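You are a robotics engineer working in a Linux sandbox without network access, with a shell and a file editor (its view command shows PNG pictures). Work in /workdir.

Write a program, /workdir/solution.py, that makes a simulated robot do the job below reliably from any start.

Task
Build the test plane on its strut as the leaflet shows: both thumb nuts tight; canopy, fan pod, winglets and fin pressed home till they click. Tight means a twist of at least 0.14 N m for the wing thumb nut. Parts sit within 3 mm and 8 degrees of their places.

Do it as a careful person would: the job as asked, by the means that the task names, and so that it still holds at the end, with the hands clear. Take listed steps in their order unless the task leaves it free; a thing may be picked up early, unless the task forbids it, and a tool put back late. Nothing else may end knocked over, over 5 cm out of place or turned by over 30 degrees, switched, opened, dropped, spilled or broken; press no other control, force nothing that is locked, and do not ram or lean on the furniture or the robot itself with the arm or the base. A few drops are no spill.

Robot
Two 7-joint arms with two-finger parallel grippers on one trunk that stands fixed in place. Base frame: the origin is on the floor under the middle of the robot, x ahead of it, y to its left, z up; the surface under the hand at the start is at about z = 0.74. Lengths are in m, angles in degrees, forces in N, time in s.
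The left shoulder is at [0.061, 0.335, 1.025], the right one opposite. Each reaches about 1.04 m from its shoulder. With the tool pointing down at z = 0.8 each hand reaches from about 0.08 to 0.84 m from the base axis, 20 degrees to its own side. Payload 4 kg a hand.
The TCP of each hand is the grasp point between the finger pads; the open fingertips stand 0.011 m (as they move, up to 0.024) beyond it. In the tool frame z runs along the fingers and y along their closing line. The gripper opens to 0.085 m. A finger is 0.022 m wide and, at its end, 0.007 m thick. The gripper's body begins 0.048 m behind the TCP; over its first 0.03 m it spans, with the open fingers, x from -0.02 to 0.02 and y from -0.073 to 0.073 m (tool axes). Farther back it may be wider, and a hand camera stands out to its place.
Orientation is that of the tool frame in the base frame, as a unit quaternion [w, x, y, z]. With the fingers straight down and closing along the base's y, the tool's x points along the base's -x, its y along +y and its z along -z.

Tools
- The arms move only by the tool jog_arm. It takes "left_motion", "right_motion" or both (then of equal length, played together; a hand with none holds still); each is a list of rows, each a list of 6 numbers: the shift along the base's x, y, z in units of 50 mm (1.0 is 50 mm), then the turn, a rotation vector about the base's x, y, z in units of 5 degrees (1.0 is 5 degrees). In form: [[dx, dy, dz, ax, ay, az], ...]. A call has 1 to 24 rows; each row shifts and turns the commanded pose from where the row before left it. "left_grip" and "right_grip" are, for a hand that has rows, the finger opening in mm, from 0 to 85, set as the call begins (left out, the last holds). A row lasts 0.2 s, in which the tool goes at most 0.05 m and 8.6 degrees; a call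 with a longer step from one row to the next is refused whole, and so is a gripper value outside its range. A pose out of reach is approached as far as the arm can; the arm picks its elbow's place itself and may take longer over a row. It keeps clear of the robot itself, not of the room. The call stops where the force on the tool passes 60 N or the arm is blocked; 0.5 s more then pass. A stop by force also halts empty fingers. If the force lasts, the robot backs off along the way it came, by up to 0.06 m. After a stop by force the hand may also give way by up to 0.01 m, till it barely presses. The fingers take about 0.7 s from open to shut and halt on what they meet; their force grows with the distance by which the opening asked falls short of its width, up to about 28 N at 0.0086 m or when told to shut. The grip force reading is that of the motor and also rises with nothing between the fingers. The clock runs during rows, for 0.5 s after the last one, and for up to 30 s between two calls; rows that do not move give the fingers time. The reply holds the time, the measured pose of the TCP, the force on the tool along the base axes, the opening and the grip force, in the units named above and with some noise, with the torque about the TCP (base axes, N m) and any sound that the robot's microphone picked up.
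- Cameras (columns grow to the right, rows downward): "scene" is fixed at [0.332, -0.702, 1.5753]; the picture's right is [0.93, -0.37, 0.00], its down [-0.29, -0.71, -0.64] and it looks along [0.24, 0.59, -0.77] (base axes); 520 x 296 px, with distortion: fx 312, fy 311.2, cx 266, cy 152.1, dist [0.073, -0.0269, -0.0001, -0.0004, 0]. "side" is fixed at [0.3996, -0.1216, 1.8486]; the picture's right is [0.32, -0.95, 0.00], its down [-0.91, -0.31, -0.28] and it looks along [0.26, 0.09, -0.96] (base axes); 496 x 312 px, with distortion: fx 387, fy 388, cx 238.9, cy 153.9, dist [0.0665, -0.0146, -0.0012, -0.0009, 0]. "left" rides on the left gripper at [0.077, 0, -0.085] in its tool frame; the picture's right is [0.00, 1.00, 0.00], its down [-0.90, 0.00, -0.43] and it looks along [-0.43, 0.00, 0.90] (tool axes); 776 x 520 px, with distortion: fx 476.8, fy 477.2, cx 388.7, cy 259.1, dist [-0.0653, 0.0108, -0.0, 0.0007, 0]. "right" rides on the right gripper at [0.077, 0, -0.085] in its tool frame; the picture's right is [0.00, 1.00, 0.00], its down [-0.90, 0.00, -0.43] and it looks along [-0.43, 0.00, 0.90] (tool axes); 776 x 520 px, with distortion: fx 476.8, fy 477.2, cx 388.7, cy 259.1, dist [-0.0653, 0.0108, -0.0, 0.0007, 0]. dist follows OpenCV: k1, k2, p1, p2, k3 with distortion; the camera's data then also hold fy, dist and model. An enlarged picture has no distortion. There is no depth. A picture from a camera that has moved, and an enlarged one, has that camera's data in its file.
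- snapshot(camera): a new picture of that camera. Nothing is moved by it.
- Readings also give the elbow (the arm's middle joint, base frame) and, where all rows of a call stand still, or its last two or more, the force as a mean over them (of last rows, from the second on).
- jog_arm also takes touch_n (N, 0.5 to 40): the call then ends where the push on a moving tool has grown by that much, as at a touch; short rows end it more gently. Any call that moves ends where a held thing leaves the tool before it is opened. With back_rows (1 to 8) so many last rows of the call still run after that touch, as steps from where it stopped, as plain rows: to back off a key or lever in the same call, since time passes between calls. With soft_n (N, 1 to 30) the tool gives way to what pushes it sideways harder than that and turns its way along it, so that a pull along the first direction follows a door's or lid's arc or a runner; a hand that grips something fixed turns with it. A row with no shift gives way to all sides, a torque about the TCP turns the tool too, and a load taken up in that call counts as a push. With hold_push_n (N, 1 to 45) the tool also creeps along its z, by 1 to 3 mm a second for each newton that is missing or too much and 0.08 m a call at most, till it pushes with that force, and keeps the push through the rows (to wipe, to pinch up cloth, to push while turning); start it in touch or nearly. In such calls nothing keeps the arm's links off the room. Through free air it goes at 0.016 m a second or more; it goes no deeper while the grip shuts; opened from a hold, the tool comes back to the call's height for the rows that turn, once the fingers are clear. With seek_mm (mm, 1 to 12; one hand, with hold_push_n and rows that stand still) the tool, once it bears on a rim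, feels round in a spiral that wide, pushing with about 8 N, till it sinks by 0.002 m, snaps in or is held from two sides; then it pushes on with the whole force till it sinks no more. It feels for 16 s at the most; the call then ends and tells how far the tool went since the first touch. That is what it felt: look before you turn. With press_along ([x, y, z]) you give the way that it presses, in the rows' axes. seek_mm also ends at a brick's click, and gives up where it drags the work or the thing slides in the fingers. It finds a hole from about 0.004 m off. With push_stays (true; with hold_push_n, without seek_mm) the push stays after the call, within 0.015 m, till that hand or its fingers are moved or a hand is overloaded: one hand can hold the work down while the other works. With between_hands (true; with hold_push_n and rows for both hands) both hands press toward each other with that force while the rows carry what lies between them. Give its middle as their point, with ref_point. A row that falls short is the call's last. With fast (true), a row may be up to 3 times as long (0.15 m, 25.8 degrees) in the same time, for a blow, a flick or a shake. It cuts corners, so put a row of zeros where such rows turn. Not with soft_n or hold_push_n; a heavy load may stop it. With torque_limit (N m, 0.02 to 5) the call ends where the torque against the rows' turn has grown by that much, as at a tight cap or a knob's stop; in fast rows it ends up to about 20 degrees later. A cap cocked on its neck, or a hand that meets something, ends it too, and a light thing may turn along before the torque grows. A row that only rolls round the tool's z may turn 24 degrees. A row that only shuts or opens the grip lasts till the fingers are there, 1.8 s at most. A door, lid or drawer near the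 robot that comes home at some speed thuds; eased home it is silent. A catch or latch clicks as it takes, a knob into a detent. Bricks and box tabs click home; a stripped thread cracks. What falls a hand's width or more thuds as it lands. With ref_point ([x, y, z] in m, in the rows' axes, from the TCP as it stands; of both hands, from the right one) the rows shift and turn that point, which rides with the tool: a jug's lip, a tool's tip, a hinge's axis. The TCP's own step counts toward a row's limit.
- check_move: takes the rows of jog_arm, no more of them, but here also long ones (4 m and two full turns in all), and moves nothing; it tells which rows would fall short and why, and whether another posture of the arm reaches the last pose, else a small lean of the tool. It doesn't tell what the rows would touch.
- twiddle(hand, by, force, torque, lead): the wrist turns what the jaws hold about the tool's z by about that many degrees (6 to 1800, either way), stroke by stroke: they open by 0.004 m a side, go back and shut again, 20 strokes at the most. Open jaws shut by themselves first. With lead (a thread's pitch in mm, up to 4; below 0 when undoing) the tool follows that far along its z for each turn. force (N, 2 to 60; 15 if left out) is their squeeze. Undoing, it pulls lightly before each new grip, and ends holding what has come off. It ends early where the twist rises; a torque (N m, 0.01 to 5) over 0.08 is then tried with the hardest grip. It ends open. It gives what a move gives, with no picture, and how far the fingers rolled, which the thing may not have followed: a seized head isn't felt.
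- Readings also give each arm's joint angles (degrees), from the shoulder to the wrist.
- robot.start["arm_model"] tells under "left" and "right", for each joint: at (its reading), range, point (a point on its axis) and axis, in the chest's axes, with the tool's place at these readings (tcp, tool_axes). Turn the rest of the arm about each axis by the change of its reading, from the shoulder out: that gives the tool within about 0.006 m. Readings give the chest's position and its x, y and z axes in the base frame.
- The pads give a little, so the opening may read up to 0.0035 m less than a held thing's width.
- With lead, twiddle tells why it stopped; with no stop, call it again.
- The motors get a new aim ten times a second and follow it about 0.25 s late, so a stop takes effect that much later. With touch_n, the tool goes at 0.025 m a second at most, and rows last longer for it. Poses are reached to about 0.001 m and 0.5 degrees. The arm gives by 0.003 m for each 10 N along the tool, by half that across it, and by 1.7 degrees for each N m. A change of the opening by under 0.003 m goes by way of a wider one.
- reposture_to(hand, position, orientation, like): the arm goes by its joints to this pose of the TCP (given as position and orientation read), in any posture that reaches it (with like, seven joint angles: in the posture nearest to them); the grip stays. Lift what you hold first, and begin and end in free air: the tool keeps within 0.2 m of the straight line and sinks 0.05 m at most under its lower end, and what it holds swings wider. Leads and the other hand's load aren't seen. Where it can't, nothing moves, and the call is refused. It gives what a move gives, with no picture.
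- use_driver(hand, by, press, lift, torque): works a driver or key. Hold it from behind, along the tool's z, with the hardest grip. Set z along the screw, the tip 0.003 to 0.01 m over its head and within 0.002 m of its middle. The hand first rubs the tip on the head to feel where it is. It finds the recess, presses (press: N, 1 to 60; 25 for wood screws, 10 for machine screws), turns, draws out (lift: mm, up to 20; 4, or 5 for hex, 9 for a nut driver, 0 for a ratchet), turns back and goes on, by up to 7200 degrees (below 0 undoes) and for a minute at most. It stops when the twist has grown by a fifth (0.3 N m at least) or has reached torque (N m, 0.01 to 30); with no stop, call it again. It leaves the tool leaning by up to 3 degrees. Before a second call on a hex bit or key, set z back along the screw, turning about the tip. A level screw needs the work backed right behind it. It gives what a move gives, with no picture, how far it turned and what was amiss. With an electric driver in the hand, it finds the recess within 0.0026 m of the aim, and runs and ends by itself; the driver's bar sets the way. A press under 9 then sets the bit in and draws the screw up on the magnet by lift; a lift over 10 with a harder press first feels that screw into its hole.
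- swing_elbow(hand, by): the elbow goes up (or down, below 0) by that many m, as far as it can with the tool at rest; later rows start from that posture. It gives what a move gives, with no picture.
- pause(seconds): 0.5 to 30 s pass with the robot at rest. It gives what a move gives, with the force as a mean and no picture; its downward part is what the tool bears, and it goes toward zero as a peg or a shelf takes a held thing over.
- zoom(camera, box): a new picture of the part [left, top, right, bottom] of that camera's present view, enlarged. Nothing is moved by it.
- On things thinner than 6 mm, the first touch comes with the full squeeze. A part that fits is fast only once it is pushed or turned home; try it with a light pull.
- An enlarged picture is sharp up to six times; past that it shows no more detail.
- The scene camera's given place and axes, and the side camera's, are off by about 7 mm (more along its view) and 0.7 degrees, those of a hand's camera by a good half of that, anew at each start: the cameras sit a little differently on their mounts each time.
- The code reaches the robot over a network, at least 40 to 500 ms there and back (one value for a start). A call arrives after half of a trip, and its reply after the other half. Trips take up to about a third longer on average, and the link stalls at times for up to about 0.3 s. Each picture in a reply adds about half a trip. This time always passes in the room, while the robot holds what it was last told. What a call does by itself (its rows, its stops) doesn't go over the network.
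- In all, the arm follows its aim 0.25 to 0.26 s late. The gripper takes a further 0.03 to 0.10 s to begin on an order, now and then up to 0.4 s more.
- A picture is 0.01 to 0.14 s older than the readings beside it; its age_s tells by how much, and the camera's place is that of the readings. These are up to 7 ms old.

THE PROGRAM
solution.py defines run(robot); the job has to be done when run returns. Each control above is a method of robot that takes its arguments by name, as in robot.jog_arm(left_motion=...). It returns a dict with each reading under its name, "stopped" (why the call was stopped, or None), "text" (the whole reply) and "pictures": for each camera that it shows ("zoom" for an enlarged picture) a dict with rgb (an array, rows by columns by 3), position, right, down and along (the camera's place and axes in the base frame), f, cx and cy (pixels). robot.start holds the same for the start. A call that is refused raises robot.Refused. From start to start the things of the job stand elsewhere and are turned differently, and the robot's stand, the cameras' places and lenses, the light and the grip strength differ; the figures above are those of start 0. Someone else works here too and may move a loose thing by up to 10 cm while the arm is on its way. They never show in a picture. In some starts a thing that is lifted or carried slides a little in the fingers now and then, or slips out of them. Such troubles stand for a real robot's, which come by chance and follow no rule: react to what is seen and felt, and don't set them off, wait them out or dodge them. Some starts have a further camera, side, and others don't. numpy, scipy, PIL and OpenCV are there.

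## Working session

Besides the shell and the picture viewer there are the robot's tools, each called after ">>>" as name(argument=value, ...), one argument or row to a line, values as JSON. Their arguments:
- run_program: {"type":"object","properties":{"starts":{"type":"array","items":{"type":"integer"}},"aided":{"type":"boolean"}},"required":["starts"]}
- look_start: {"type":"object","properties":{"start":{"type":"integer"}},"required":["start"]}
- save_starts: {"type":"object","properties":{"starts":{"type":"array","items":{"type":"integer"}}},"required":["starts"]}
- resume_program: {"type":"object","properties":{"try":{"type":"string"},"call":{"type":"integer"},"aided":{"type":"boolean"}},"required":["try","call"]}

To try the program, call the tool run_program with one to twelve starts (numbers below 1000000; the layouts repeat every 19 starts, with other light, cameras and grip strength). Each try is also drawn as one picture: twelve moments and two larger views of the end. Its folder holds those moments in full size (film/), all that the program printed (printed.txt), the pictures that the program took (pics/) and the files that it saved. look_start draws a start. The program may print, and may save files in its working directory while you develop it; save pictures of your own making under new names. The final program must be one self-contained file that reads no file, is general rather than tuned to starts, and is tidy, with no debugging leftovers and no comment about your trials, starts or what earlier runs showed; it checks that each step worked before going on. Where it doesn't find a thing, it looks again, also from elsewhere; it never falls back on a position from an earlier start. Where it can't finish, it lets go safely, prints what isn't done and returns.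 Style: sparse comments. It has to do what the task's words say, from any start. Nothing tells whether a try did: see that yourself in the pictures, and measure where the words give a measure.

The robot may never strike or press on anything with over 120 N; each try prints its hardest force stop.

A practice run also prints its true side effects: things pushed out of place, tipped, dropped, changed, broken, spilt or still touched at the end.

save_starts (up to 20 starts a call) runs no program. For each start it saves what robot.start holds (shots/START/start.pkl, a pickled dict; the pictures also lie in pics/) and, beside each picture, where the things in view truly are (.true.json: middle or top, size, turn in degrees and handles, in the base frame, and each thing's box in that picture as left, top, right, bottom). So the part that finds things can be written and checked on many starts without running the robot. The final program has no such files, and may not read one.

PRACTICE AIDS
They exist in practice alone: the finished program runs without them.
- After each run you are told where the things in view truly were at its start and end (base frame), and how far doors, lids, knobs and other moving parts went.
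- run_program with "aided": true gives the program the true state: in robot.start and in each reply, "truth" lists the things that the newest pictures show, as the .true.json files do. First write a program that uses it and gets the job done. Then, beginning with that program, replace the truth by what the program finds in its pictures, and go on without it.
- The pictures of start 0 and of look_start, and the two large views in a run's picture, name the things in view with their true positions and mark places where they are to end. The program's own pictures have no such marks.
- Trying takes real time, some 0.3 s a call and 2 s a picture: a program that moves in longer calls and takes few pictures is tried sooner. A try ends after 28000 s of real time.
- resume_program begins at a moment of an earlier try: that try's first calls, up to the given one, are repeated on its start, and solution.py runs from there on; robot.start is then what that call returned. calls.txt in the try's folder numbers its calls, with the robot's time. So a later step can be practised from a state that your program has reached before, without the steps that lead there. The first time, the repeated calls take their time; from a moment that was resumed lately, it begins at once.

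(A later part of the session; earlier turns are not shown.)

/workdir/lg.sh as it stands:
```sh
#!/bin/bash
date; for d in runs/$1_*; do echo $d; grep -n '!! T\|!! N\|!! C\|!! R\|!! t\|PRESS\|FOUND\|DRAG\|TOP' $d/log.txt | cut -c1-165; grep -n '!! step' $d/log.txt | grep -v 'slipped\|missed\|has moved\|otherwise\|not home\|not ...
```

>>> run_program(
  starts=[102,105,108,109,110,111,112,113,114,115],
  aided=true,
)

```text
start 102: the program ran to its end; ended at 3195 s after 1276 calls; force stops 0; side effects: none; picture: runs/044_start102/film.png
truly, at the start (base frame, m): nose weight middle [0.724, -0.563, 0.751], turned 15.0 degrees; flight battery middle [0.599, -0.507, 0.755], turned 41.0 degrees; receiver middle [0.527, -0.279, 0.755], turned 83.0 degrees; tail servo middle [0.713, -0.211, 0.755], turned -1.0 degrees; tail servo middle [0.706, -0.303, 0.755], turned 84.0 degrees; main wing middle [0.675, 0.155, 0.766], turned -90.0 degrees; tailplane middle [0.649, 0.258, 0.756], turned -93.0 degrees; aerial middle [0.765, -0.385, 0.776], turned -90.0 degrees; canopy middle [0.415, -0.043, 0.752], turned 137.0 degrees; fan pod middle [0.513, -0.529, 0.763], turned -102.0 degrees; tail fin middle [0.635, -0.387, 0.779], turned -90.0 degrees; wing thumb nut middle [0.561, -0.091, 0.746], turned -27.0 degrees; wing thumb nut middle [0.77, -0.17, 0.746], turned 55.0 degrees; winglet middle [0.68, -0.388, 0.77], turned -90.0 degrees; winglet middle [0.723, -0.388, 0.77], turned -90.0 degrees
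truly, at the end (base frame, m): nose weight middle [0.675, 0.017, 0.824], turned 90.0 degrees; flight battery middle [0.675, -0.017, 0.821], turned 90.0 degrees; receiver middle [0.675, -0.051, 0.821], turned 90.0 degrees; tail servo middle [0.675, -0.166, 0.82], turned -90.0 degrees; tail servo middle [0.675, -0.201, 0.82], turned -90.0 degrees; main wing middle [0.676, -0.109, 0.831], turned -90.0 degrees; tailplane middle [0.675, -0.289, 0.822], turned -90.0 degrees; aerial middle [0.765, -0.385, 0.776], turned -90.0 degrees; canopy middle [0.675, -0.017, 0.832], turned -90.0 degrees; fan pod middle [0.67, -0.109, 0.852], turned -90.0 degrees; tail fin middle [0.635, -0.387, 0.779], turned -90.0 degrees; wing thumb nut middle [0.637, -0.106, 0.835], turned 41.0 degrees; wing thumb nut middle [0.713, -0.106, 0.835], turned -46.0 degrees; winglet middle [0.535, -0.113, 0.843], turned -90.0 degrees; winglet middle [0.817, -0.112, 0.843], turned -90.0 degrees; leaflet middle [0.966, -0.119, 0.873], turned -91.0 degrees
stopped on purpose
sim time 3194.7 calls 1272 pictures 226 cpu 575

start 105: the program ran to its end; ended at 968 s after 405 calls; force stops 0; side effects: none; picture: runs/044_start105/film.png
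truly, at the start (base frame, m): nose weight middle [0.718, -0.301, 0.751], turned -71.0 degrees; flight battery middle [0.384, -0.16, 0.755], turned -47.0 degrees; receiver middle [0.745, -0.365, 0.755], turned 5.0 degrees; tail servo middle [0.759, -0.108, 0.755], turned 36.0 degrees; tail servo middle [0.376, -0.299, 0.755], turned -105.0 degrees; main wing middle [0.67, 0.201, 0.752], turned 130.0 degrees; tailplane middle [0.511, 0.409, 0.742], turned -67.0 degrees; aerial middle [0.715, -0.235, 0.776], turned -90.0 degrees; canopy middle [0.387, 0.165, 0.752], turned 107.0 degrees; fan pod middle [0.557, -0.079, 0.763], turned 139.0 degrees; tail fin middle [0.585, -0.237, 0.779], turned -90.0 degrees; wing thumb nut middle [0.649, -0.169, 0.746], turned -138.0 degrees; wing thumb nut middle [0.798, -0.305, 0.746], turned 34.0 degrees; winglet middle [0.63, -0.238, 0.77], turned -90.0 degrees; winglet middle [0.673, -0.238, 0.77], turned -90.0 degrees
truly, at the end (base frame, m): nose weight middle [0.625, 0.167, 0.824], turned -90.0 degrees; flight battery middle [0.625, 0.132, 0.821], turned -90.0 degrees; receiver middle [0.625, 0.098, 0.821], turned 90.0 degrees; tail servo middle [0.625, -0.052, 0.82], turned -90.0 degrees; tail servo middle [0.625, -0.016, 0.82], turned -89.0 degrees; main wing middle [0.625, 0.04, 0.831], turned -90.0 degrees; tailplane middle [0.625, -0.14, 0.822], turned -90.0 degrees; aerial middle [0.625, -0.076, 0.838], turned -66.0 degrees; canopy middle [0.625, 0.133, 0.832], turned -90.0 degrees; fan pod middle [0.625, 0.042, 0.857], turned -90.0 degrees; tail fin middle [0.625, -0.142, 0.847], turned -90.0 degrees; wing thumb nut middle [0.663, 0.044, 0.835], turned 116.0 degrees; wing thumb nut middle [0.587, 0.044, 0.835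], turned 158.0 degrees; winglet middle [0.484, 0.036, 0.843], turned -90.0 degrees; winglet middle [0.766, 0.036, 0.843], turned -90.0 degrees; leaflet middle [0.904, 0.03, 0.873], turned -90.0 degrees
The test plane is built.
sim time 967.4 calls 405 pictures 63 cpu 69

start 108: the program ran to its end; ended at 1018 s after 417 calls; force stops 0; side effects: none; picture: runs/044_start108/film.png
truly, at the start (base frame, m): nose weight middle [0.681, -0.236, 0.751], turned 41.0 degrees; flight battery middle [0.685, -0.414, 0.755], turned 36.0 degrees; receiver middle [0.488, -0.432, 0.755], turned -127.0 degrees; tail servo middle [0.77, -0.09, 0.755], turned 22.0 degrees; tail servo middle [0.816, -0.404, 0.755], turned 132.0 degrees; main wing middle [0.625, 0.205, 0.766], turned -90.0 degrees; tailplane middle [0.712, 0.318, 0.742], turned -115.0 degrees; aerial middle [0.715, -0.335, 0.776], turned -90.0 degrees; canopy middle [0.524, 0.044, 0.752], turned -23.0 degrees; fan pod middle [0.444, -0.307, 0.763], turned -147.0 degrees; tail fin middle [0.585, -0.337, 0.779], turned -90.0 degrees; wing thumb nut middle [0.537, -0.039, 0.746], turned 20.0 degrees; wing thumb nut middle [0.411, 0.018, 0.746], turned -180.0 degrees; winglet middle [0.63, -0.338, 0.77], turned -90.0 degrees; winglet middle [0.673, -0.338, 0.77], turned -90.0 degrees
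truly, at the end (base frame, m): nose weight middle [0.625, 0.066, 0.824], turned -90.0 degrees; flight battery middle [0.625, 0.032, 0.821], turned 90.0 degrees; receiver middle [0.625, -0.001, 0.821], turned -90.0 degrees; tail servo middle [0.625, -0.116, 0.82], turned -90.0 degrees; tail servo middle [0.625, -0.152, 0.82], turned -90.0 degrees; main wing middle [0.626, -0.06, 0.831], turned -90.0 degrees; tailplane middle [0.625, -0.24, 0.822], turned -90.0 degrees; aerial middle [0.625, -0.177, 0.838], turned -90.0 degrees; canopy middle [0.625, 0.033, 0.832], turned -90.0 degrees; fan pod middle [0.626, -0.058, 0.857], turned -91.0 degrees; tail fin middle [0.625, -0.242, 0.847], turned -90.0 degrees; wing thumb nut middle [0.587, -0.056, 0.835], turned 86.0 degrees; wing thumb nut middle [0.663, -0.056, 0.835], turned -131.0 degrees; winglet middle [0.485, -0.063, 0.843], turned -91.0 degrees; winglet middle [0.767, -0.065, 0.843], turned -91.0 degrees; leaflet middle [0.908, -0.075, 0.873], turned -92.0 degrees
The test plane is built.
sim time 1017.1 calls 417 pictures 70 cpu 70

start 109: the program ran to its end; ended at 986 s after 451 calls; force stops 0; side effects: none; picture: runs/044_start109/film.png
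truly, at the start (base frame, m): nose weight middle [0.394, -0.085, 0.751], turned 179.0 degrees; flight battery middle [0.655, -0.162, 0.755], turned -84.0 degrees; receiver middle [0.558, -0.177, 0.755], turned 93.0 degrees; tail servo middle [0.763, -0.244, 0.755], turned -36.0 degrees; tail servo middle [0.43, -0.482, 0.755], turned -143.0 degrees; main wing middle [0.563, 0.274, 0.765], turned 81.0 degrees; tailplane middle [0.608, 0.409, 0.742], turned -67.0 degrees; aerial middle [0.715, -0.285, 0.776], turned -90.0 degrees; canopy middle [0.478, -0.015, 0.752], turned 171.0 degrees; fan pod middle [0.774, -0.32, 0.763], turned 33.0 degrees; tail fin middle [0.585, -0.287, 0.779], turned -90.0 degrees; wing thumb nut middle [0.762, -0.12, 0.746], turned -95.0 degrees; wing thumb nut middle [0.526, -0.095, 0.746], turned 71.0 degrees; winglet middle [0.63, -0.288, 0.77], turned -90.0 degrees; winglet middle [0.673, -0.288, 0.77], turned -90.0 degrees
truly, at the end (base frame, m): nose weight middle [0.625, 0.117, 0.824], turned -90.0 degrees; flight battery middle [0.625, 0.083, 0.821], turned -90.0 degrees; receiver middle [0.625, 0.048, 0.821], turned 90.0 degrees; tail servo middle [0.625, -0.101, 0.82], turned -90.0 degrees; tail servo middle [0.625, -0.065, 0.82], turned -90.0 degrees; main wing middle [0.625, -0.01, 0.831], turned -90.0 degrees; tailplane middle [0.625, -0.19, 0.822], turned -90.0 degrees; aerial middle [0.625, -0.126, 0.838], turned -90.0 degrees; canopy middle [0.625, 0.083, 0.832], turned -90.0 degrees; fan pod middle [0.625, -0.008, 0.857], turned -91.0 degrees; tail fin middle [0.625, -0.192, 0.847], turned -90.0 degrees; wing thumb nut middle [0.663, -0.006, 0.835], turned -131.0 degrees; wing thumb nut middle [0.587, -0.006, 0.835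], turned 144.0 degrees; winglet middle [0.484, -0.013, 0.843], turned -90.0 degrees; winglet middle [0.766, -0.013, 0.843], turned -90.0 degrees; leaflet middle [0.911, -0.01, 0.873], turned -91.0 degrees
The test plane is built.
sim time 985.7 calls 451 pictures 73 cpu 64

start 110: the program ran to its end; ended at 1007 s after 434 calls; force stops 0; side effects: none; picture: runs/044_start110/film.png
truly, at the start (base frame, m): nose weight middle [0.403, -0.191, 0.751], turned 30.0 degrees; flight battery middle [0.51, -0.335, 0.755], turned 130.0 degrees; receiver middle [0.758, -0.185, 0.755], turned -28.0 degrees; tail servo middle [0.845, -0.355, 0.755], turned 91.0 degrees; tail servo middle [0.505, -0.427, 0.755], turned -2.0 degrees; main wing middle [0.675, 0.255, 0.766], turned -90.0 degrees; tailplane middle [0.757, 0.344, 0.751], turned -110.0 degrees; aerial middle [0.765, -0.285, 0.776], turned -90.0 degrees; canopy middle [0.522, -0.157, 0.752], turned 116.0 degrees; fan pod middle [0.834, -0.435, 0.763], turned 73.0 degrees; tail fin middle [0.635, -0.287, 0.779], turned -90.0 degrees; wing thumb nut middle [0.899, -0.269, 0.746], turned 164.0 degrees; wing thumb nut middle [0.721, -0.136, 0.746], turned 117.0 degrees; winglet middle [0.68, -0.288, 0.77], turned -90.0 degrees; winglet middle [0.723, -0.288, 0.77], turned -90.0 degrees
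truly, at the end (base frame, m): nose weight middle [0.675, 0.117, 0.824], turned 90.0 degrees; flight battery middle [0.675, 0.082, 0.821], turned -90.0 degrees; receiver middle [0.675, 0.048, 0.821], turned 90.0 degrees; tail servo middle [0.675, -0.101, 0.82], turned -90.0 degrees; tail servo middle [0.675, -0.066, 0.82], turned -90.0 degrees; main wing middle [0.676, -0.009, 0.831], turned -90.0 degrees; tailplane middle [0.675, -0.19, 0.822], turned -90.0 degrees; aerial middle [0.675, -0.127, 0.838], turned -89.0 degrees; canopy middle [0.675, 0.083, 0.832], turned -90.0 degrees; fan pod middle [0.676, -0.007, 0.857], turned -90.0 degrees; tail fin middle [0.675, -0.192, 0.847], turned -90.0 degrees; wing thumb nut middle [0.713, -0.006, 0.835], turned 151.0 degrees; wing thumb nut middle [0.637, -0.006, 0.835], turned -174.0 degrees; winglet middle [0.817, -0.013, 0.843], turned -90.0 degrees; winglet middle [0.535, -0.013, 0.843], turned -90.0 degrees; leaflet middle [0.96, 0.017, 0.873], turned -92.0 degrees
The test plane is built.
sim time 1006.6 calls 434 pictures 72 cpu 67

start 111: the program ran to its end; ended at 1049 s after 464 calls; force stops 0; side effects: none; picture: runs/044_start111/film.png
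truly, at the start (base frame, m): nose weight middle [0.611, -0.345, 0.751], turned 109.0 degrees; flight battery middle [0.673, -0.382, 0.755], turned -29.0 degrees; receiver middle [0.428, -0.286, 0.755], turned 159.0 degrees; tail servo middle [0.604, -0.454, 0.755], turned 58.0 degrees; tail servo middle [0.708, -0.133, 0.755], turned 145.0 degrees; main wing middle [0.675, 0.255, 0.766], turned -90.0 degrees; tailplane middle [0.576, 0.375, 0.742], turned -61.0 degrees; aerial middle [0.765, -0.285, 0.776], turned -90.0 degrees; canopy middle [0.552, 0.151, 0.752], turned -135.0 degrees; fan pod middle [0.767, -0.02, 0.763], turned 30.0 degrees; tail fin middle [0.635, -0.287, 0.779], turned -90.0 degrees; wing thumb nut middle [0.513, 0.024, 0.746], turned 171.0 degrees; wing thumb nut middle [0.52, -0.173, 0.746], turned 0.0 degrees; winglet middle [0.68, -0.288, 0.77], turned -90.0 degrees; winglet middle [0.723, -0.288, 0.77], turned -90.0 degrees
truly, at the end (base frame, m): nose weight middle [0.675, 0.117, 0.824], turned 90.0 degrees; flight battery middle [0.675, 0.083, 0.821], turned 90.0 degrees; receiver middle [0.675, 0.049, 0.821], turned -90.0 degrees; tail servo middle [0.675, -0.065, 0.82], turned -90.0 degrees; tail servo middle [0.675, -0.101, 0.82], turned -90.0 degrees; main wing middle [0.675, -0.01, 0.831], turned -90.0 degrees; tailplane middle [0.675, -0.19, 0.822], turned -90.0 degrees; aerial middle [0.675, -0.126, 0.838], turned -90.0 degrees; canopy middle [0.675, 0.083, 0.832], turned -90.0 degrees; fan pod middle [0.675, -0.008, 0.857], turned -90.0 degrees; tail fin middle [0.675, -0.192, 0.847], turned -90.0 degrees; wing thumb nut middle [0.713, -0.006, 0.835], turned -163.0 degrees; wing thumb nut middle [0.637, -0.006, 0.835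], turned 65.0 degrees; winglet middle [0.816, -0.013, 0.843], turned -90.0 degrees; winglet middle [0.534, -0.013, 0.843], turned -90.0 degrees; leaflet middle [0.946, 0.03, 0.873], turned -91.0 degrees
The test plane is built.
sim time 1048.6 calls 464 pictures 73 cpu 79

start 112: the program ran to its end; ended at 993 s after 395 calls; force stops 0; side effects: none; picture: runs/044_start112/film.png
truly, at the start (base frame, m): nose weight middle [0.694, -0.37, 0.751], turned -149.0 degrees; flight battery middle [0.528, -0.073, 0.755], turned 49.0 degrees; receiver middle [0.528, -0.141, 0.755], turned 14.0 degrees; tail servo middle [0.567, -0.381, 0.755], turned -66.0 degrees; tail servo middle [0.827, -0.335, 0.755], turned 112.0 degrees; main wing middle [0.731, 0.142, 0.752], turned 6.0 degrees; tailplane middle [0.809, 0.34, 0.742], turned -103.0 degrees; aerial middle [0.765, -0.285, 0.776], turned -90.0 degrees; canopy middle [0.576, 0.099, 0.752], turned 96.0 degrees; fan pod middle [0.757, -0.447, 0.763], turned -8.0 degrees; tail fin middle [0.635, -0.287, 0.779], turned -90.0 degrees; wing thumb nut middle [0.58, -0.164, 0.746], turned -17.0 degrees; wing thumb nut middle [0.434, -0.402, 0.746], turned 23.0 degrees; winglet middle [0.68, -0.289, 0.77], turned -90.0 degrees; winglet middle [0.723, -0.289, 0.77], turned -90.0 degrees
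truly, at the end (base frame, m): nose weight middle [0.675, 0.117, 0.824], turned 90.0 degrees; flight battery middle [0.675, 0.083, 0.821], turned 90.0 degrees; receiver middle [0.675, 0.049, 0.821], turned 90.0 degrees; tail servo middle [0.675, -0.066, 0.82], turned -90.0 degrees; tail servo middle [0.675, -0.102, 0.82], turned -90.0 degrees; main wing middle [0.675, -0.011, 0.831], turned -90.0 degrees; tailplane middle [0.675, -0.19, 0.822], turned -90.0 degrees; aerial middle [0.675, -0.127, 0.838], turned -90.0 degrees; canopy middle [0.675, 0.083, 0.832], turned -90.0 degrees; fan pod middle [0.675, -0.009, 0.857], turned -90.0 degrees; tail fin middle [0.675, -0.192, 0.847], turned -90.0 degrees; wing thumb nut middle [0.637, -0.006, 0.835], turned 57.0 degrees; wing thumb nut middle [0.713, -0.006, 0.835], turned -22.0 degrees; winglet middle [0.816, -0.014, 0.843], turned -89.0 degrees; winglet middle [0.534, -0.015, 0.843], turned -90.0 degrees; leaflet middle [0.953, 0.063, 0.873], turned -95.0 degrees
The test plane is built.
sim time 992.7 calls 395 pictures 64 cpu 50

start 113: the program ran to its end; ended at 1057 s after 436 calls; force stops 0; side effects: none; picture: runs/044_start113/film.png
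truly, at the start (base frame, m): nose weight middle [0.754, -0.451, 0.751], turned 10.0 degrees; flight battery middle [0.717, -0.118, 0.755], turned 86.0 degrees; receiver middle [0.549, -0.014, 0.755], turned -127.0 degrees; tail servo middle [0.551, -0.325, 0.755], turned -54.0 degrees; tail servo middle [0.395, -0.128, 0.755], turned 149.0 degrees; main wing middle [0.625, 0.305, 0.766], turned -90.0 degrees; tailplane middle [0.621, 0.403, 0.756], turned -85.0 degrees; aerial middle [0.715, -0.235, 0.776], turned -90.0 degrees; canopy middle [0.529, -0.113, 0.752], turned 2.0 degrees; fan pod middle [0.711, -0.189, 0.763], turned -77.0 degrees; tail fin middle [0.585, -0.237, 0.779], turned -90.0 degrees; wing thumb nut middle [0.696, 0.078, 0.746], turned 134.0 degrees; wing thumb nut middle [0.734, -0.362, 0.746], turned 33.0 degrees; winglet middle [0.63, -0.238, 0.77], turned -90.0 degrees; winglet middle [0.673, -0.238, 0.77], turned -90.0 degrees
truly, at the end (base frame, m): nose weight middle [0.625, 0.167, 0.824], turned 90.0 degrees; flight battery middle [0.625, 0.133, 0.821], turned 90.0 degrees; receiver middle [0.625, 0.099, 0.821], turned -90.0 degrees; tail servo middle [0.625, -0.015, 0.82], turned -90.0 degrees; tail servo middle [0.625, -0.051, 0.82], turned -90.0 degrees; main wing middle [0.625, 0.04, 0.831], turned -90.0 degrees; tailplane middle [0.625, -0.139, 0.822], turned -90.0 degrees; aerial middle [0.625, -0.077, 0.838], turned -90.0 degrees; canopy middle [0.625, 0.133, 0.832], turned -90.0 degrees; fan pod middle [0.625, 0.042, 0.857], turned -90.0 degrees; tail fin middle [0.625, -0.142, 0.847], turned -90.0 degrees; wing thumb nut middle [0.663, 0.044, 0.835], turned -153.0 degrees; wing thumb nut middle [0.587, 0.044, 0.835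], turned 95.0 degrees; winglet middle [0.484, 0.037, 0.843], turned -90.0 degrees; winglet middle [0.766, 0.036, 0.843], turned -90.0 degrees; leaflet middle [0.89, -0.01, 0.873], turned -83.0 degrees
The test plane is built.
sim time 1056.2 calls 436 pictures 70 cpu 74

start 114: the program ran to its end; ended at 1298 s after 499 calls; force stops 0; side effects: none; picture: runs/044_start114/film.png
truly, at the start (base frame, m): nose weight middle [0.581, -0.482, 0.751], turned 27.0 degrees; flight battery middle [0.765, -0.431, 0.755], turned -153.0 degrees; receiver middle [0.858, -0.317, 0.755], turned -164.0 degrees; tail servo middle [0.728, -0.216, 0.755], turned 81.0 degrees; tail servo middle [0.529, -0.204, 0.755], turned -107.0 degrees; main wing middle [0.518, 0.138, 0.752], turned -100.0 degrees; tailplane middle [0.559, 0.302, 0.742], turned -66.0 degrees; aerial middle [0.765, -0.285, 0.776], turned -90.0 degrees; canopy middle [0.795, 0.069, 0.752], turned -122.0 degrees; fan pod middle [0.726, -0.134, 0.763], turned 46.0 degrees; tail fin middle [0.635, -0.287, 0.779], turned -90.0 degrees; wing thumb nut middle [0.589, 0.039, 0.746], turned 69.0 degrees; wing thumb nut middle [0.566, -0.365, 0.746], turned -115.0 degrees; winglet middle [0.68, -0.288, 0.77], turned -90.0 degrees; winglet middle [0.723, -0.288, 0.77], turned -90.0 degrees; sensor board middle [0.6, -0.715, 0.761], turned -90.0 degrees
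truly, at the end (base frame, m): nose weight middle [0.675, 0.117, 0.824], turned -90.0 degrees; flight battery middle [0.675, 0.083, 0.821], turned -90.0 degrees; receiver middle [0.675, 0.049, 0.821], turned -90.0 degrees; tail servo middle [0.675, -0.102, 0.82], turned -90.0 degrees; tail servo middle [0.675, -0.065, 0.82], turned -90.0 degrees; main wing middle [0.676, -0.009, 0.831], turned -90.0 degrees; tailplane middle [0.675, -0.19, 0.822], turned -90.0 degrees; aerial middle [0.675, -0.127, 0.838], turned -90.0 degrees; canopy middle [0.675, 0.083, 0.832], turned -90.0 degrees; fan pod middle [0.676, -0.007, 0.857], turned -90.0 degrees; tail fin middle [0.675, -0.192, 0.847], turned -90.0 degrees; wing thumb nut middle [0.713, -0.006, 0.835], turned 117.0 degrees; wing thumb nut middle [0.637, -0.006, 0.835], turned -40.0 degrees; winglet middle [0.817, -0.013, 0.843], turned -90.0 degrees; winglet middle [0.535, -0.013, 0.843], turned -90.0 degrees; leaflet middle [0.963, -0.044, 0.873], turned -89.0 degrees
The test plane is built.
sim time 1296.8 calls 499 pictures 80 cpu 96

start 115: the program ran to its end; ended at 1185 s after 448 calls; force stops 0; side effects: none; picture: runs/044_start115/film.png
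truly, at the start (base frame, m): nose weight middle [0.53, -0.336, 0.751], turned 60.0 degrees; flight battery middle [0.462, -0.227, 0.755], turned -44.0 degrees; receiver middle [0.716, -0.1, 0.755], turned -128.0 degrees; tail servo middle [0.602, -0.431, 0.755], turned -155.0 degrees; tail servo middle [0.554, -0.138, 0.755], turned -46.0 degrees; main wing middle [0.719, 0.249, 0.766], turned -84.0 degrees; tailplane middle [0.67, 0.387, 0.742], turned -82.0 degrees; aerial middle [0.765, -0.285, 0.776], turned -90.0 degrees; canopy middle [0.543, 0.079, 0.752], turned 126.0 degrees; fan pod middle [0.586, -0.056, 0.763], turned 32.0 degrees; tail fin middle [0.635, -0.287, 0.779], turned -90.0 degrees; wing thumb nut middle [0.76, -0.164, 0.746], turned 28.0 degrees; wing thumb nut middle [0.778, -0.031, 0.746], turned 43.0 degrees; winglet middle [0.68, -0.289, 0.77], turned -90.0 degrees; winglet middle [0.723, -0.289, 0.77], turned -90.0 degrees
truly, at the end (base frame, m): nose weight middle [0.675, 0.116, 0.824], turned 90.0 degrees; flight battery middle [0.675, 0.083, 0.821], turned -89.0 degrees; receiver middle [0.675, 0.049, 0.821], turned -90.0 degrees; tail servo middle [0.675, -0.102, 0.82], turned -90.0 degrees; tail servo middle [0.675, -0.066, 0.82], turned -90.0 degrees; main wing middle [0.676, -0.009, 0.831], turned -90.0 degrees; tailplane middle [0.675, -0.19, 0.822], turned -90.0 degrees; aerial middle [0.675, -0.127, 0.838], turned -89.0 degrees; canopy middle [0.675, 0.083, 0.832], turned -90.0 degrees; fan pod middle [0.676, -0.007, 0.857], turned -90.0 degrees; tail fin middle [0.675, -0.192, 0.847], turned -90.0 degrees; wing thumb nut middle [0.713, -0.006, 0.835], turned -9.0 degrees; wing thumb nut middle [0.637, -0.006, 0.835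], turned 100.0 degrees; winglet middle [0.817, -0.012, 0.843], turned -89.0 degrees; winglet middle [0.535, -0.013, 0.843], turned -90.0 degrees; leaflet middle [0.953, -0.057, 0.873], turned -95.0 degrees
The test plane is built.
sim time 1184.4 calls 448 pictures 74 cpu 68
```

```bash
cd /workdir && ./lg.sh 044 | head -150
```

```text
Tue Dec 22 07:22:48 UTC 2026
runs/044_start102
105:!! TROUBLE a part slipped out of the fingers
129:!! NOT SITS battery False ([0.639, -0.201, 0.755], 73.0, 0)
130:!! NOT DONE battery
149:== FOUND battery [ 639.4 -200.5  754.9] up [0. 0. 1.] tilt 0 score 0.86 alike 0.97 5.4s true ([0.639, -0.201, 0.755], 73.0, 0)
154:== TOP True [0. 0. 1.] ([0.639, -0.201, 0.755], 73.0, 0)
190:== FOUND battery [520.1  18.4 754.9] up [-0. -0.  1.] tilt 0 score 0.84 alike 0.97 5.4s true ([0.52, 0.019, 0.755], 120.0, 0)
194:== TOP True [-0. -0.  1.] ([0.52, 0.019, 0.755], 120.0, 0)
326:!! TROUBLE a part slipped out of the fingers
344:== FOUND servo [ 453.2 -237.8  746. ] up [ 0.  1. -0.] tilt 90 score 0.76 alike 0.85 8.0s true ([0.453, -0.238, 0.746], 149.0, 90)
355:!! REFUSED reposture_to {'like': [-23.747399295527373, 26.086305281415, 0.0, 137.6492718573091, 91.50090304636171, -64.31965333624126, -17.99402277616298], 'hand
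356:!! REFUSED reposture_to {'like': [-23.747399295527373, 26.086305281415, 0.0, 137.6492718573091, -88.49909695363829, 64.31965333624126, 162.00597722383702], 'hand
367:!! TROUBLE the right arm refuses: it found no way there; nothing moved
380:!! REFUSED reposture_to {'like': [-20.579506370843553, 36.763264980053485, 0.0, 109.34663746095262, 120.51578533135068, -80.02711805939823, -32.007298216055716],
381:!! REFUSED reposture_to {'like': [-20.579506370843553, 36.763264980053485, 0.0, 109.34663746095262, -59.484214668649315, 80.02711805939822, 147.9927017839443], '
392:!! TROUBLE the right arm refuses: it found no way there; nothing moved
406:!! TROUBLE a part slipped out of the fingers
425:== FOUND servo [ 456.3 -188.6  746.1] up [ 0. -1. -0.] tilt 90 score 0.83 alike 0.82 7.0s true ([0.456, -0.189, 0.746], -130.0, 90)
463:!! TROUBLE a part slipped out of the fingers
490:!! NOT SITS servo False ([0.675, -0.165, 0.82], -90.0, 0)
491:!! NOT DONE servo
525:== FOUND servo [ 543.1 -316.8  746.2] up [-0.  1. -0.] tilt 90 score 0.83 alike 0.88 6.8s true ([0.543, -0.317, 0.746], 80.0, 90)
537:!! TROUBLE the fingers missed the servo
557:== FOUND servo [ 552.  -319.5  746.3] up [ 0.  1. -0.] tilt 90 score 0.78 alike 0.87 6.6s true ([0.552, -0.32, 0.746], 75.0, 90)
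1021:!! TROUBLE a part slipped out of the fingers
1046:!! NOT SITS fan pod False ([0.561, -0.105, 0.838], -170.0, 63)
1047:!! NOT DONE fan pod
1081:== FOUND fan pod [ 563.2 -108.1  834.9] up [0.05 0.42 0.91] tilt 25 score 0.91 alike 0.97 4.7s true ([0.561, -0.105, 0.838], -170.0, 63)
1151:!! NOT SITS fan pod False ([0.67, -0.106, 0.852], -90.0, 45)
1152:!! NOT DONE fan pod
1153:!! TROUBLE the fan pod is not home
1178:!! NOT SITS fan pod False ([0.67, -0.106, 0.852], -90.0, 45)
1179:!! NOT DONE fan pod
1199:== FOUND fan pod [ 675.6 -105.   850.3] up [0.02 0.01 1.  ] tilt 2 score 0.91 alike 0.92 5.1s true ([0.67, -0.106, 0.852], -90.0, 45)
1266:!! NOT SITS fan pod False ([0.67, -0.108, 0.852], -90.0, 45)
1267:!! NOT DONE fan pod
1268:!! TROUBLE the fan pod is not home
1293:!! NOT SITS fan pod False ([0.67, -0.108, 0.852], -90.0, 45)
1294:!! NOT DONE fan pod
1314:== FOUND fan pod [ 678.7 -106.6  850.6] up [ 0.02 -0.37  0.93] tilt 22 score 0.92 alike 0.93 5.9s true ([0.67, -0.108, 0.852], -90.0, 45)
1381:!! NOT SITS fan pod False ([0.661, -0.108, 0.85], -90.0, 30)
1382:!! NOT DONE fan pod
1383:!! TROUBLE the fan pod is not home
1408:!! NOT SITS fan pod False ([0.661, -0.108, 0.85], -90.0, 30)
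1409:!! NOT DONE fan pod
1440:== FOUND fan pod [ 663.9 -106.5  850.4] up [0.01 0.11 0.99] tilt 6 score 0.81 alike 0.93 6.3s true ([0.661, -0.108, 0.85], -90.0, 30)
1521:!! NOT SITS fan pod [-0.5 -0.5  9.3] [-0.   1.4  0.2] ([0.672, -0.108, 0.852], -90.0, 49)
1522:== PRESS
1539:!! NOT DONE fan pod
1540:!! TROUBLE the fan pod is not home
1551:!! TROUBLE the fan pod has moved
1576:!! NOT SITS fan pod False ([0.672, -0.108, 0.852], -90.0, 49)
1577:!! NOT DONE fan pod
1595:!! NOT IDENTIFIED fan pod [ 684.8 -108.   879.8] up [0. 0. 1.] tilt 0 score 0.13 alike 0.45 8.7s true ([0.672, -0.108, 0.852], -90.0, 49)
1629:!! NOT IDENTIFIED fan pod [ 680.5 -122.   837.9] up [0. 0. 1.] tilt 0 score 0.14 alike 0.41 12.2s true ([0.672, -0.108, 0.852], -90.0, 49)
1647:!! NOT IDENTIFIED fan pod [586.  155.4 739.9] up [0. 0. 1.] tilt 0 score 0.19 alike 0.33 4.0s true ([0.672, -0.108, 0.852], -90.0, 49)
1665:!! NOT IDENTIFIED fan pod [590.3 155.6 749.8] up [0. 0. 1.] tilt 0 score 0.01 alike 0.32 4.1s true ([0.672, -0.108, 0.852], -90.0, 49)
1701:== FOUND fan pod [ 678.5 -106.4  850.5] up [ 0.02 -0.07  1.  ] tilt 4 score 0.92 alike 0.92 8.7s true ([0.672, -0.108, 0.852], -90.0, 49)
1770:== PRESS
1798:!! NOT DONE fan pod
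1799:!! TROUBLE the fan pod is not home
1868:!! NOT SITS fan pod False ([0.67, -0.104, 0.852], -90.0, 45)
1869:!! NOT DONE fan pod
1870:!! TROUBLE the fan pod is not home
1895:!! NOT SITS fan pod False ([0.67, -0.104, 0.852], -90.0, 45)
1896:!! NOT DONE fan pod
1914:== FOUND fan pod [ 677.2 -102.5  850.3] up [ 0.02 -0.18  0.98] tilt 11 score 0.90 alike 0.94 5.8s true ([0.67, -0.104, 0.852], -90.0, 45)
1982:!! NOT SITS fan pod False ([0.669, -0.111, 0.852], -90.0, 45)
1983:!! NOT DONE fan pod
1984:!! TROUBLE the fan pod is not home
2009:!! NOT SITS fan pod False ([0.669, -0.111, 0.852], -90.0, 45)
2010:!! NOT DONE fan pod
2028:== FOUND fan pod [ 674.7 -109.3  850.1] up [0.02 0.04 1.  ] tilt 2 score 0.92 alike 0.93 5.7s true ([0.669, -0.111, 0.852], -90.0, 45)
2096:!! NOT SITS fan pod False ([0.67, -0.109, 0.852], -90.0, 45)
2097:!! NOT DONE fan pod
2098:!! TROUBLE the fan pod is not home
368:!! step the right arm refuses: it found no way there; nothing moved
393:!! step the right arm refuses: it found no way there; nothing moved
runs/044_start105
runs/044_start108
77:!! TROUBLE a part slipped out of the fingers
95:== FOUND nose weight [ 695.  -287.9  751.1] up [-0.  0.  1.] tilt 0 score 0.88 alike 0.88 5.2s true ([0.695, -0.287, 0.751], 13.0, 90)
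runs/044_start109
644:== PRESS
runs/044_start110
runs/044_start111
596:!! TROUBLE the fan pod has moved
615:== FOUND fan pod [420.  -44.8 752.3] up [0.01 0.92 0.38] tilt 68 score 0.86 alike 0.95 7.1s true ([0.42, -0.044, 0.752], 171.0, 75)
659:== PRESS
runs/044_start112
runs/044_start113
395:!! TROUBLE the fingers missed the thumb nut
412:== FOUND thumb nut [376.4 149.1 745.9] up [ 0. -0.  1.] tilt 0 score 0.80 alike 0.92 6.8s true ([0.377, 0.149, 0.746], 122.0, 0)
runs/044_start114
220:!! TROUBLE a part slipped out of the fingers
247:!! NOT SITS servo False ([0.675, -0.065, 0.82], -90.0, 0)
248:!! NOT DONE servo
266:== FOUND servo [ 595.8 -196.7  755.6] up [-0.96 -0.    0.29] tilt 73 score 0.83 alike 0.77 7.8s true ([0.596, -0.197, 0.755], -108.0, 72)
672:!! TROUBLE a part slipped out of the fingers
runs/044_start115
```

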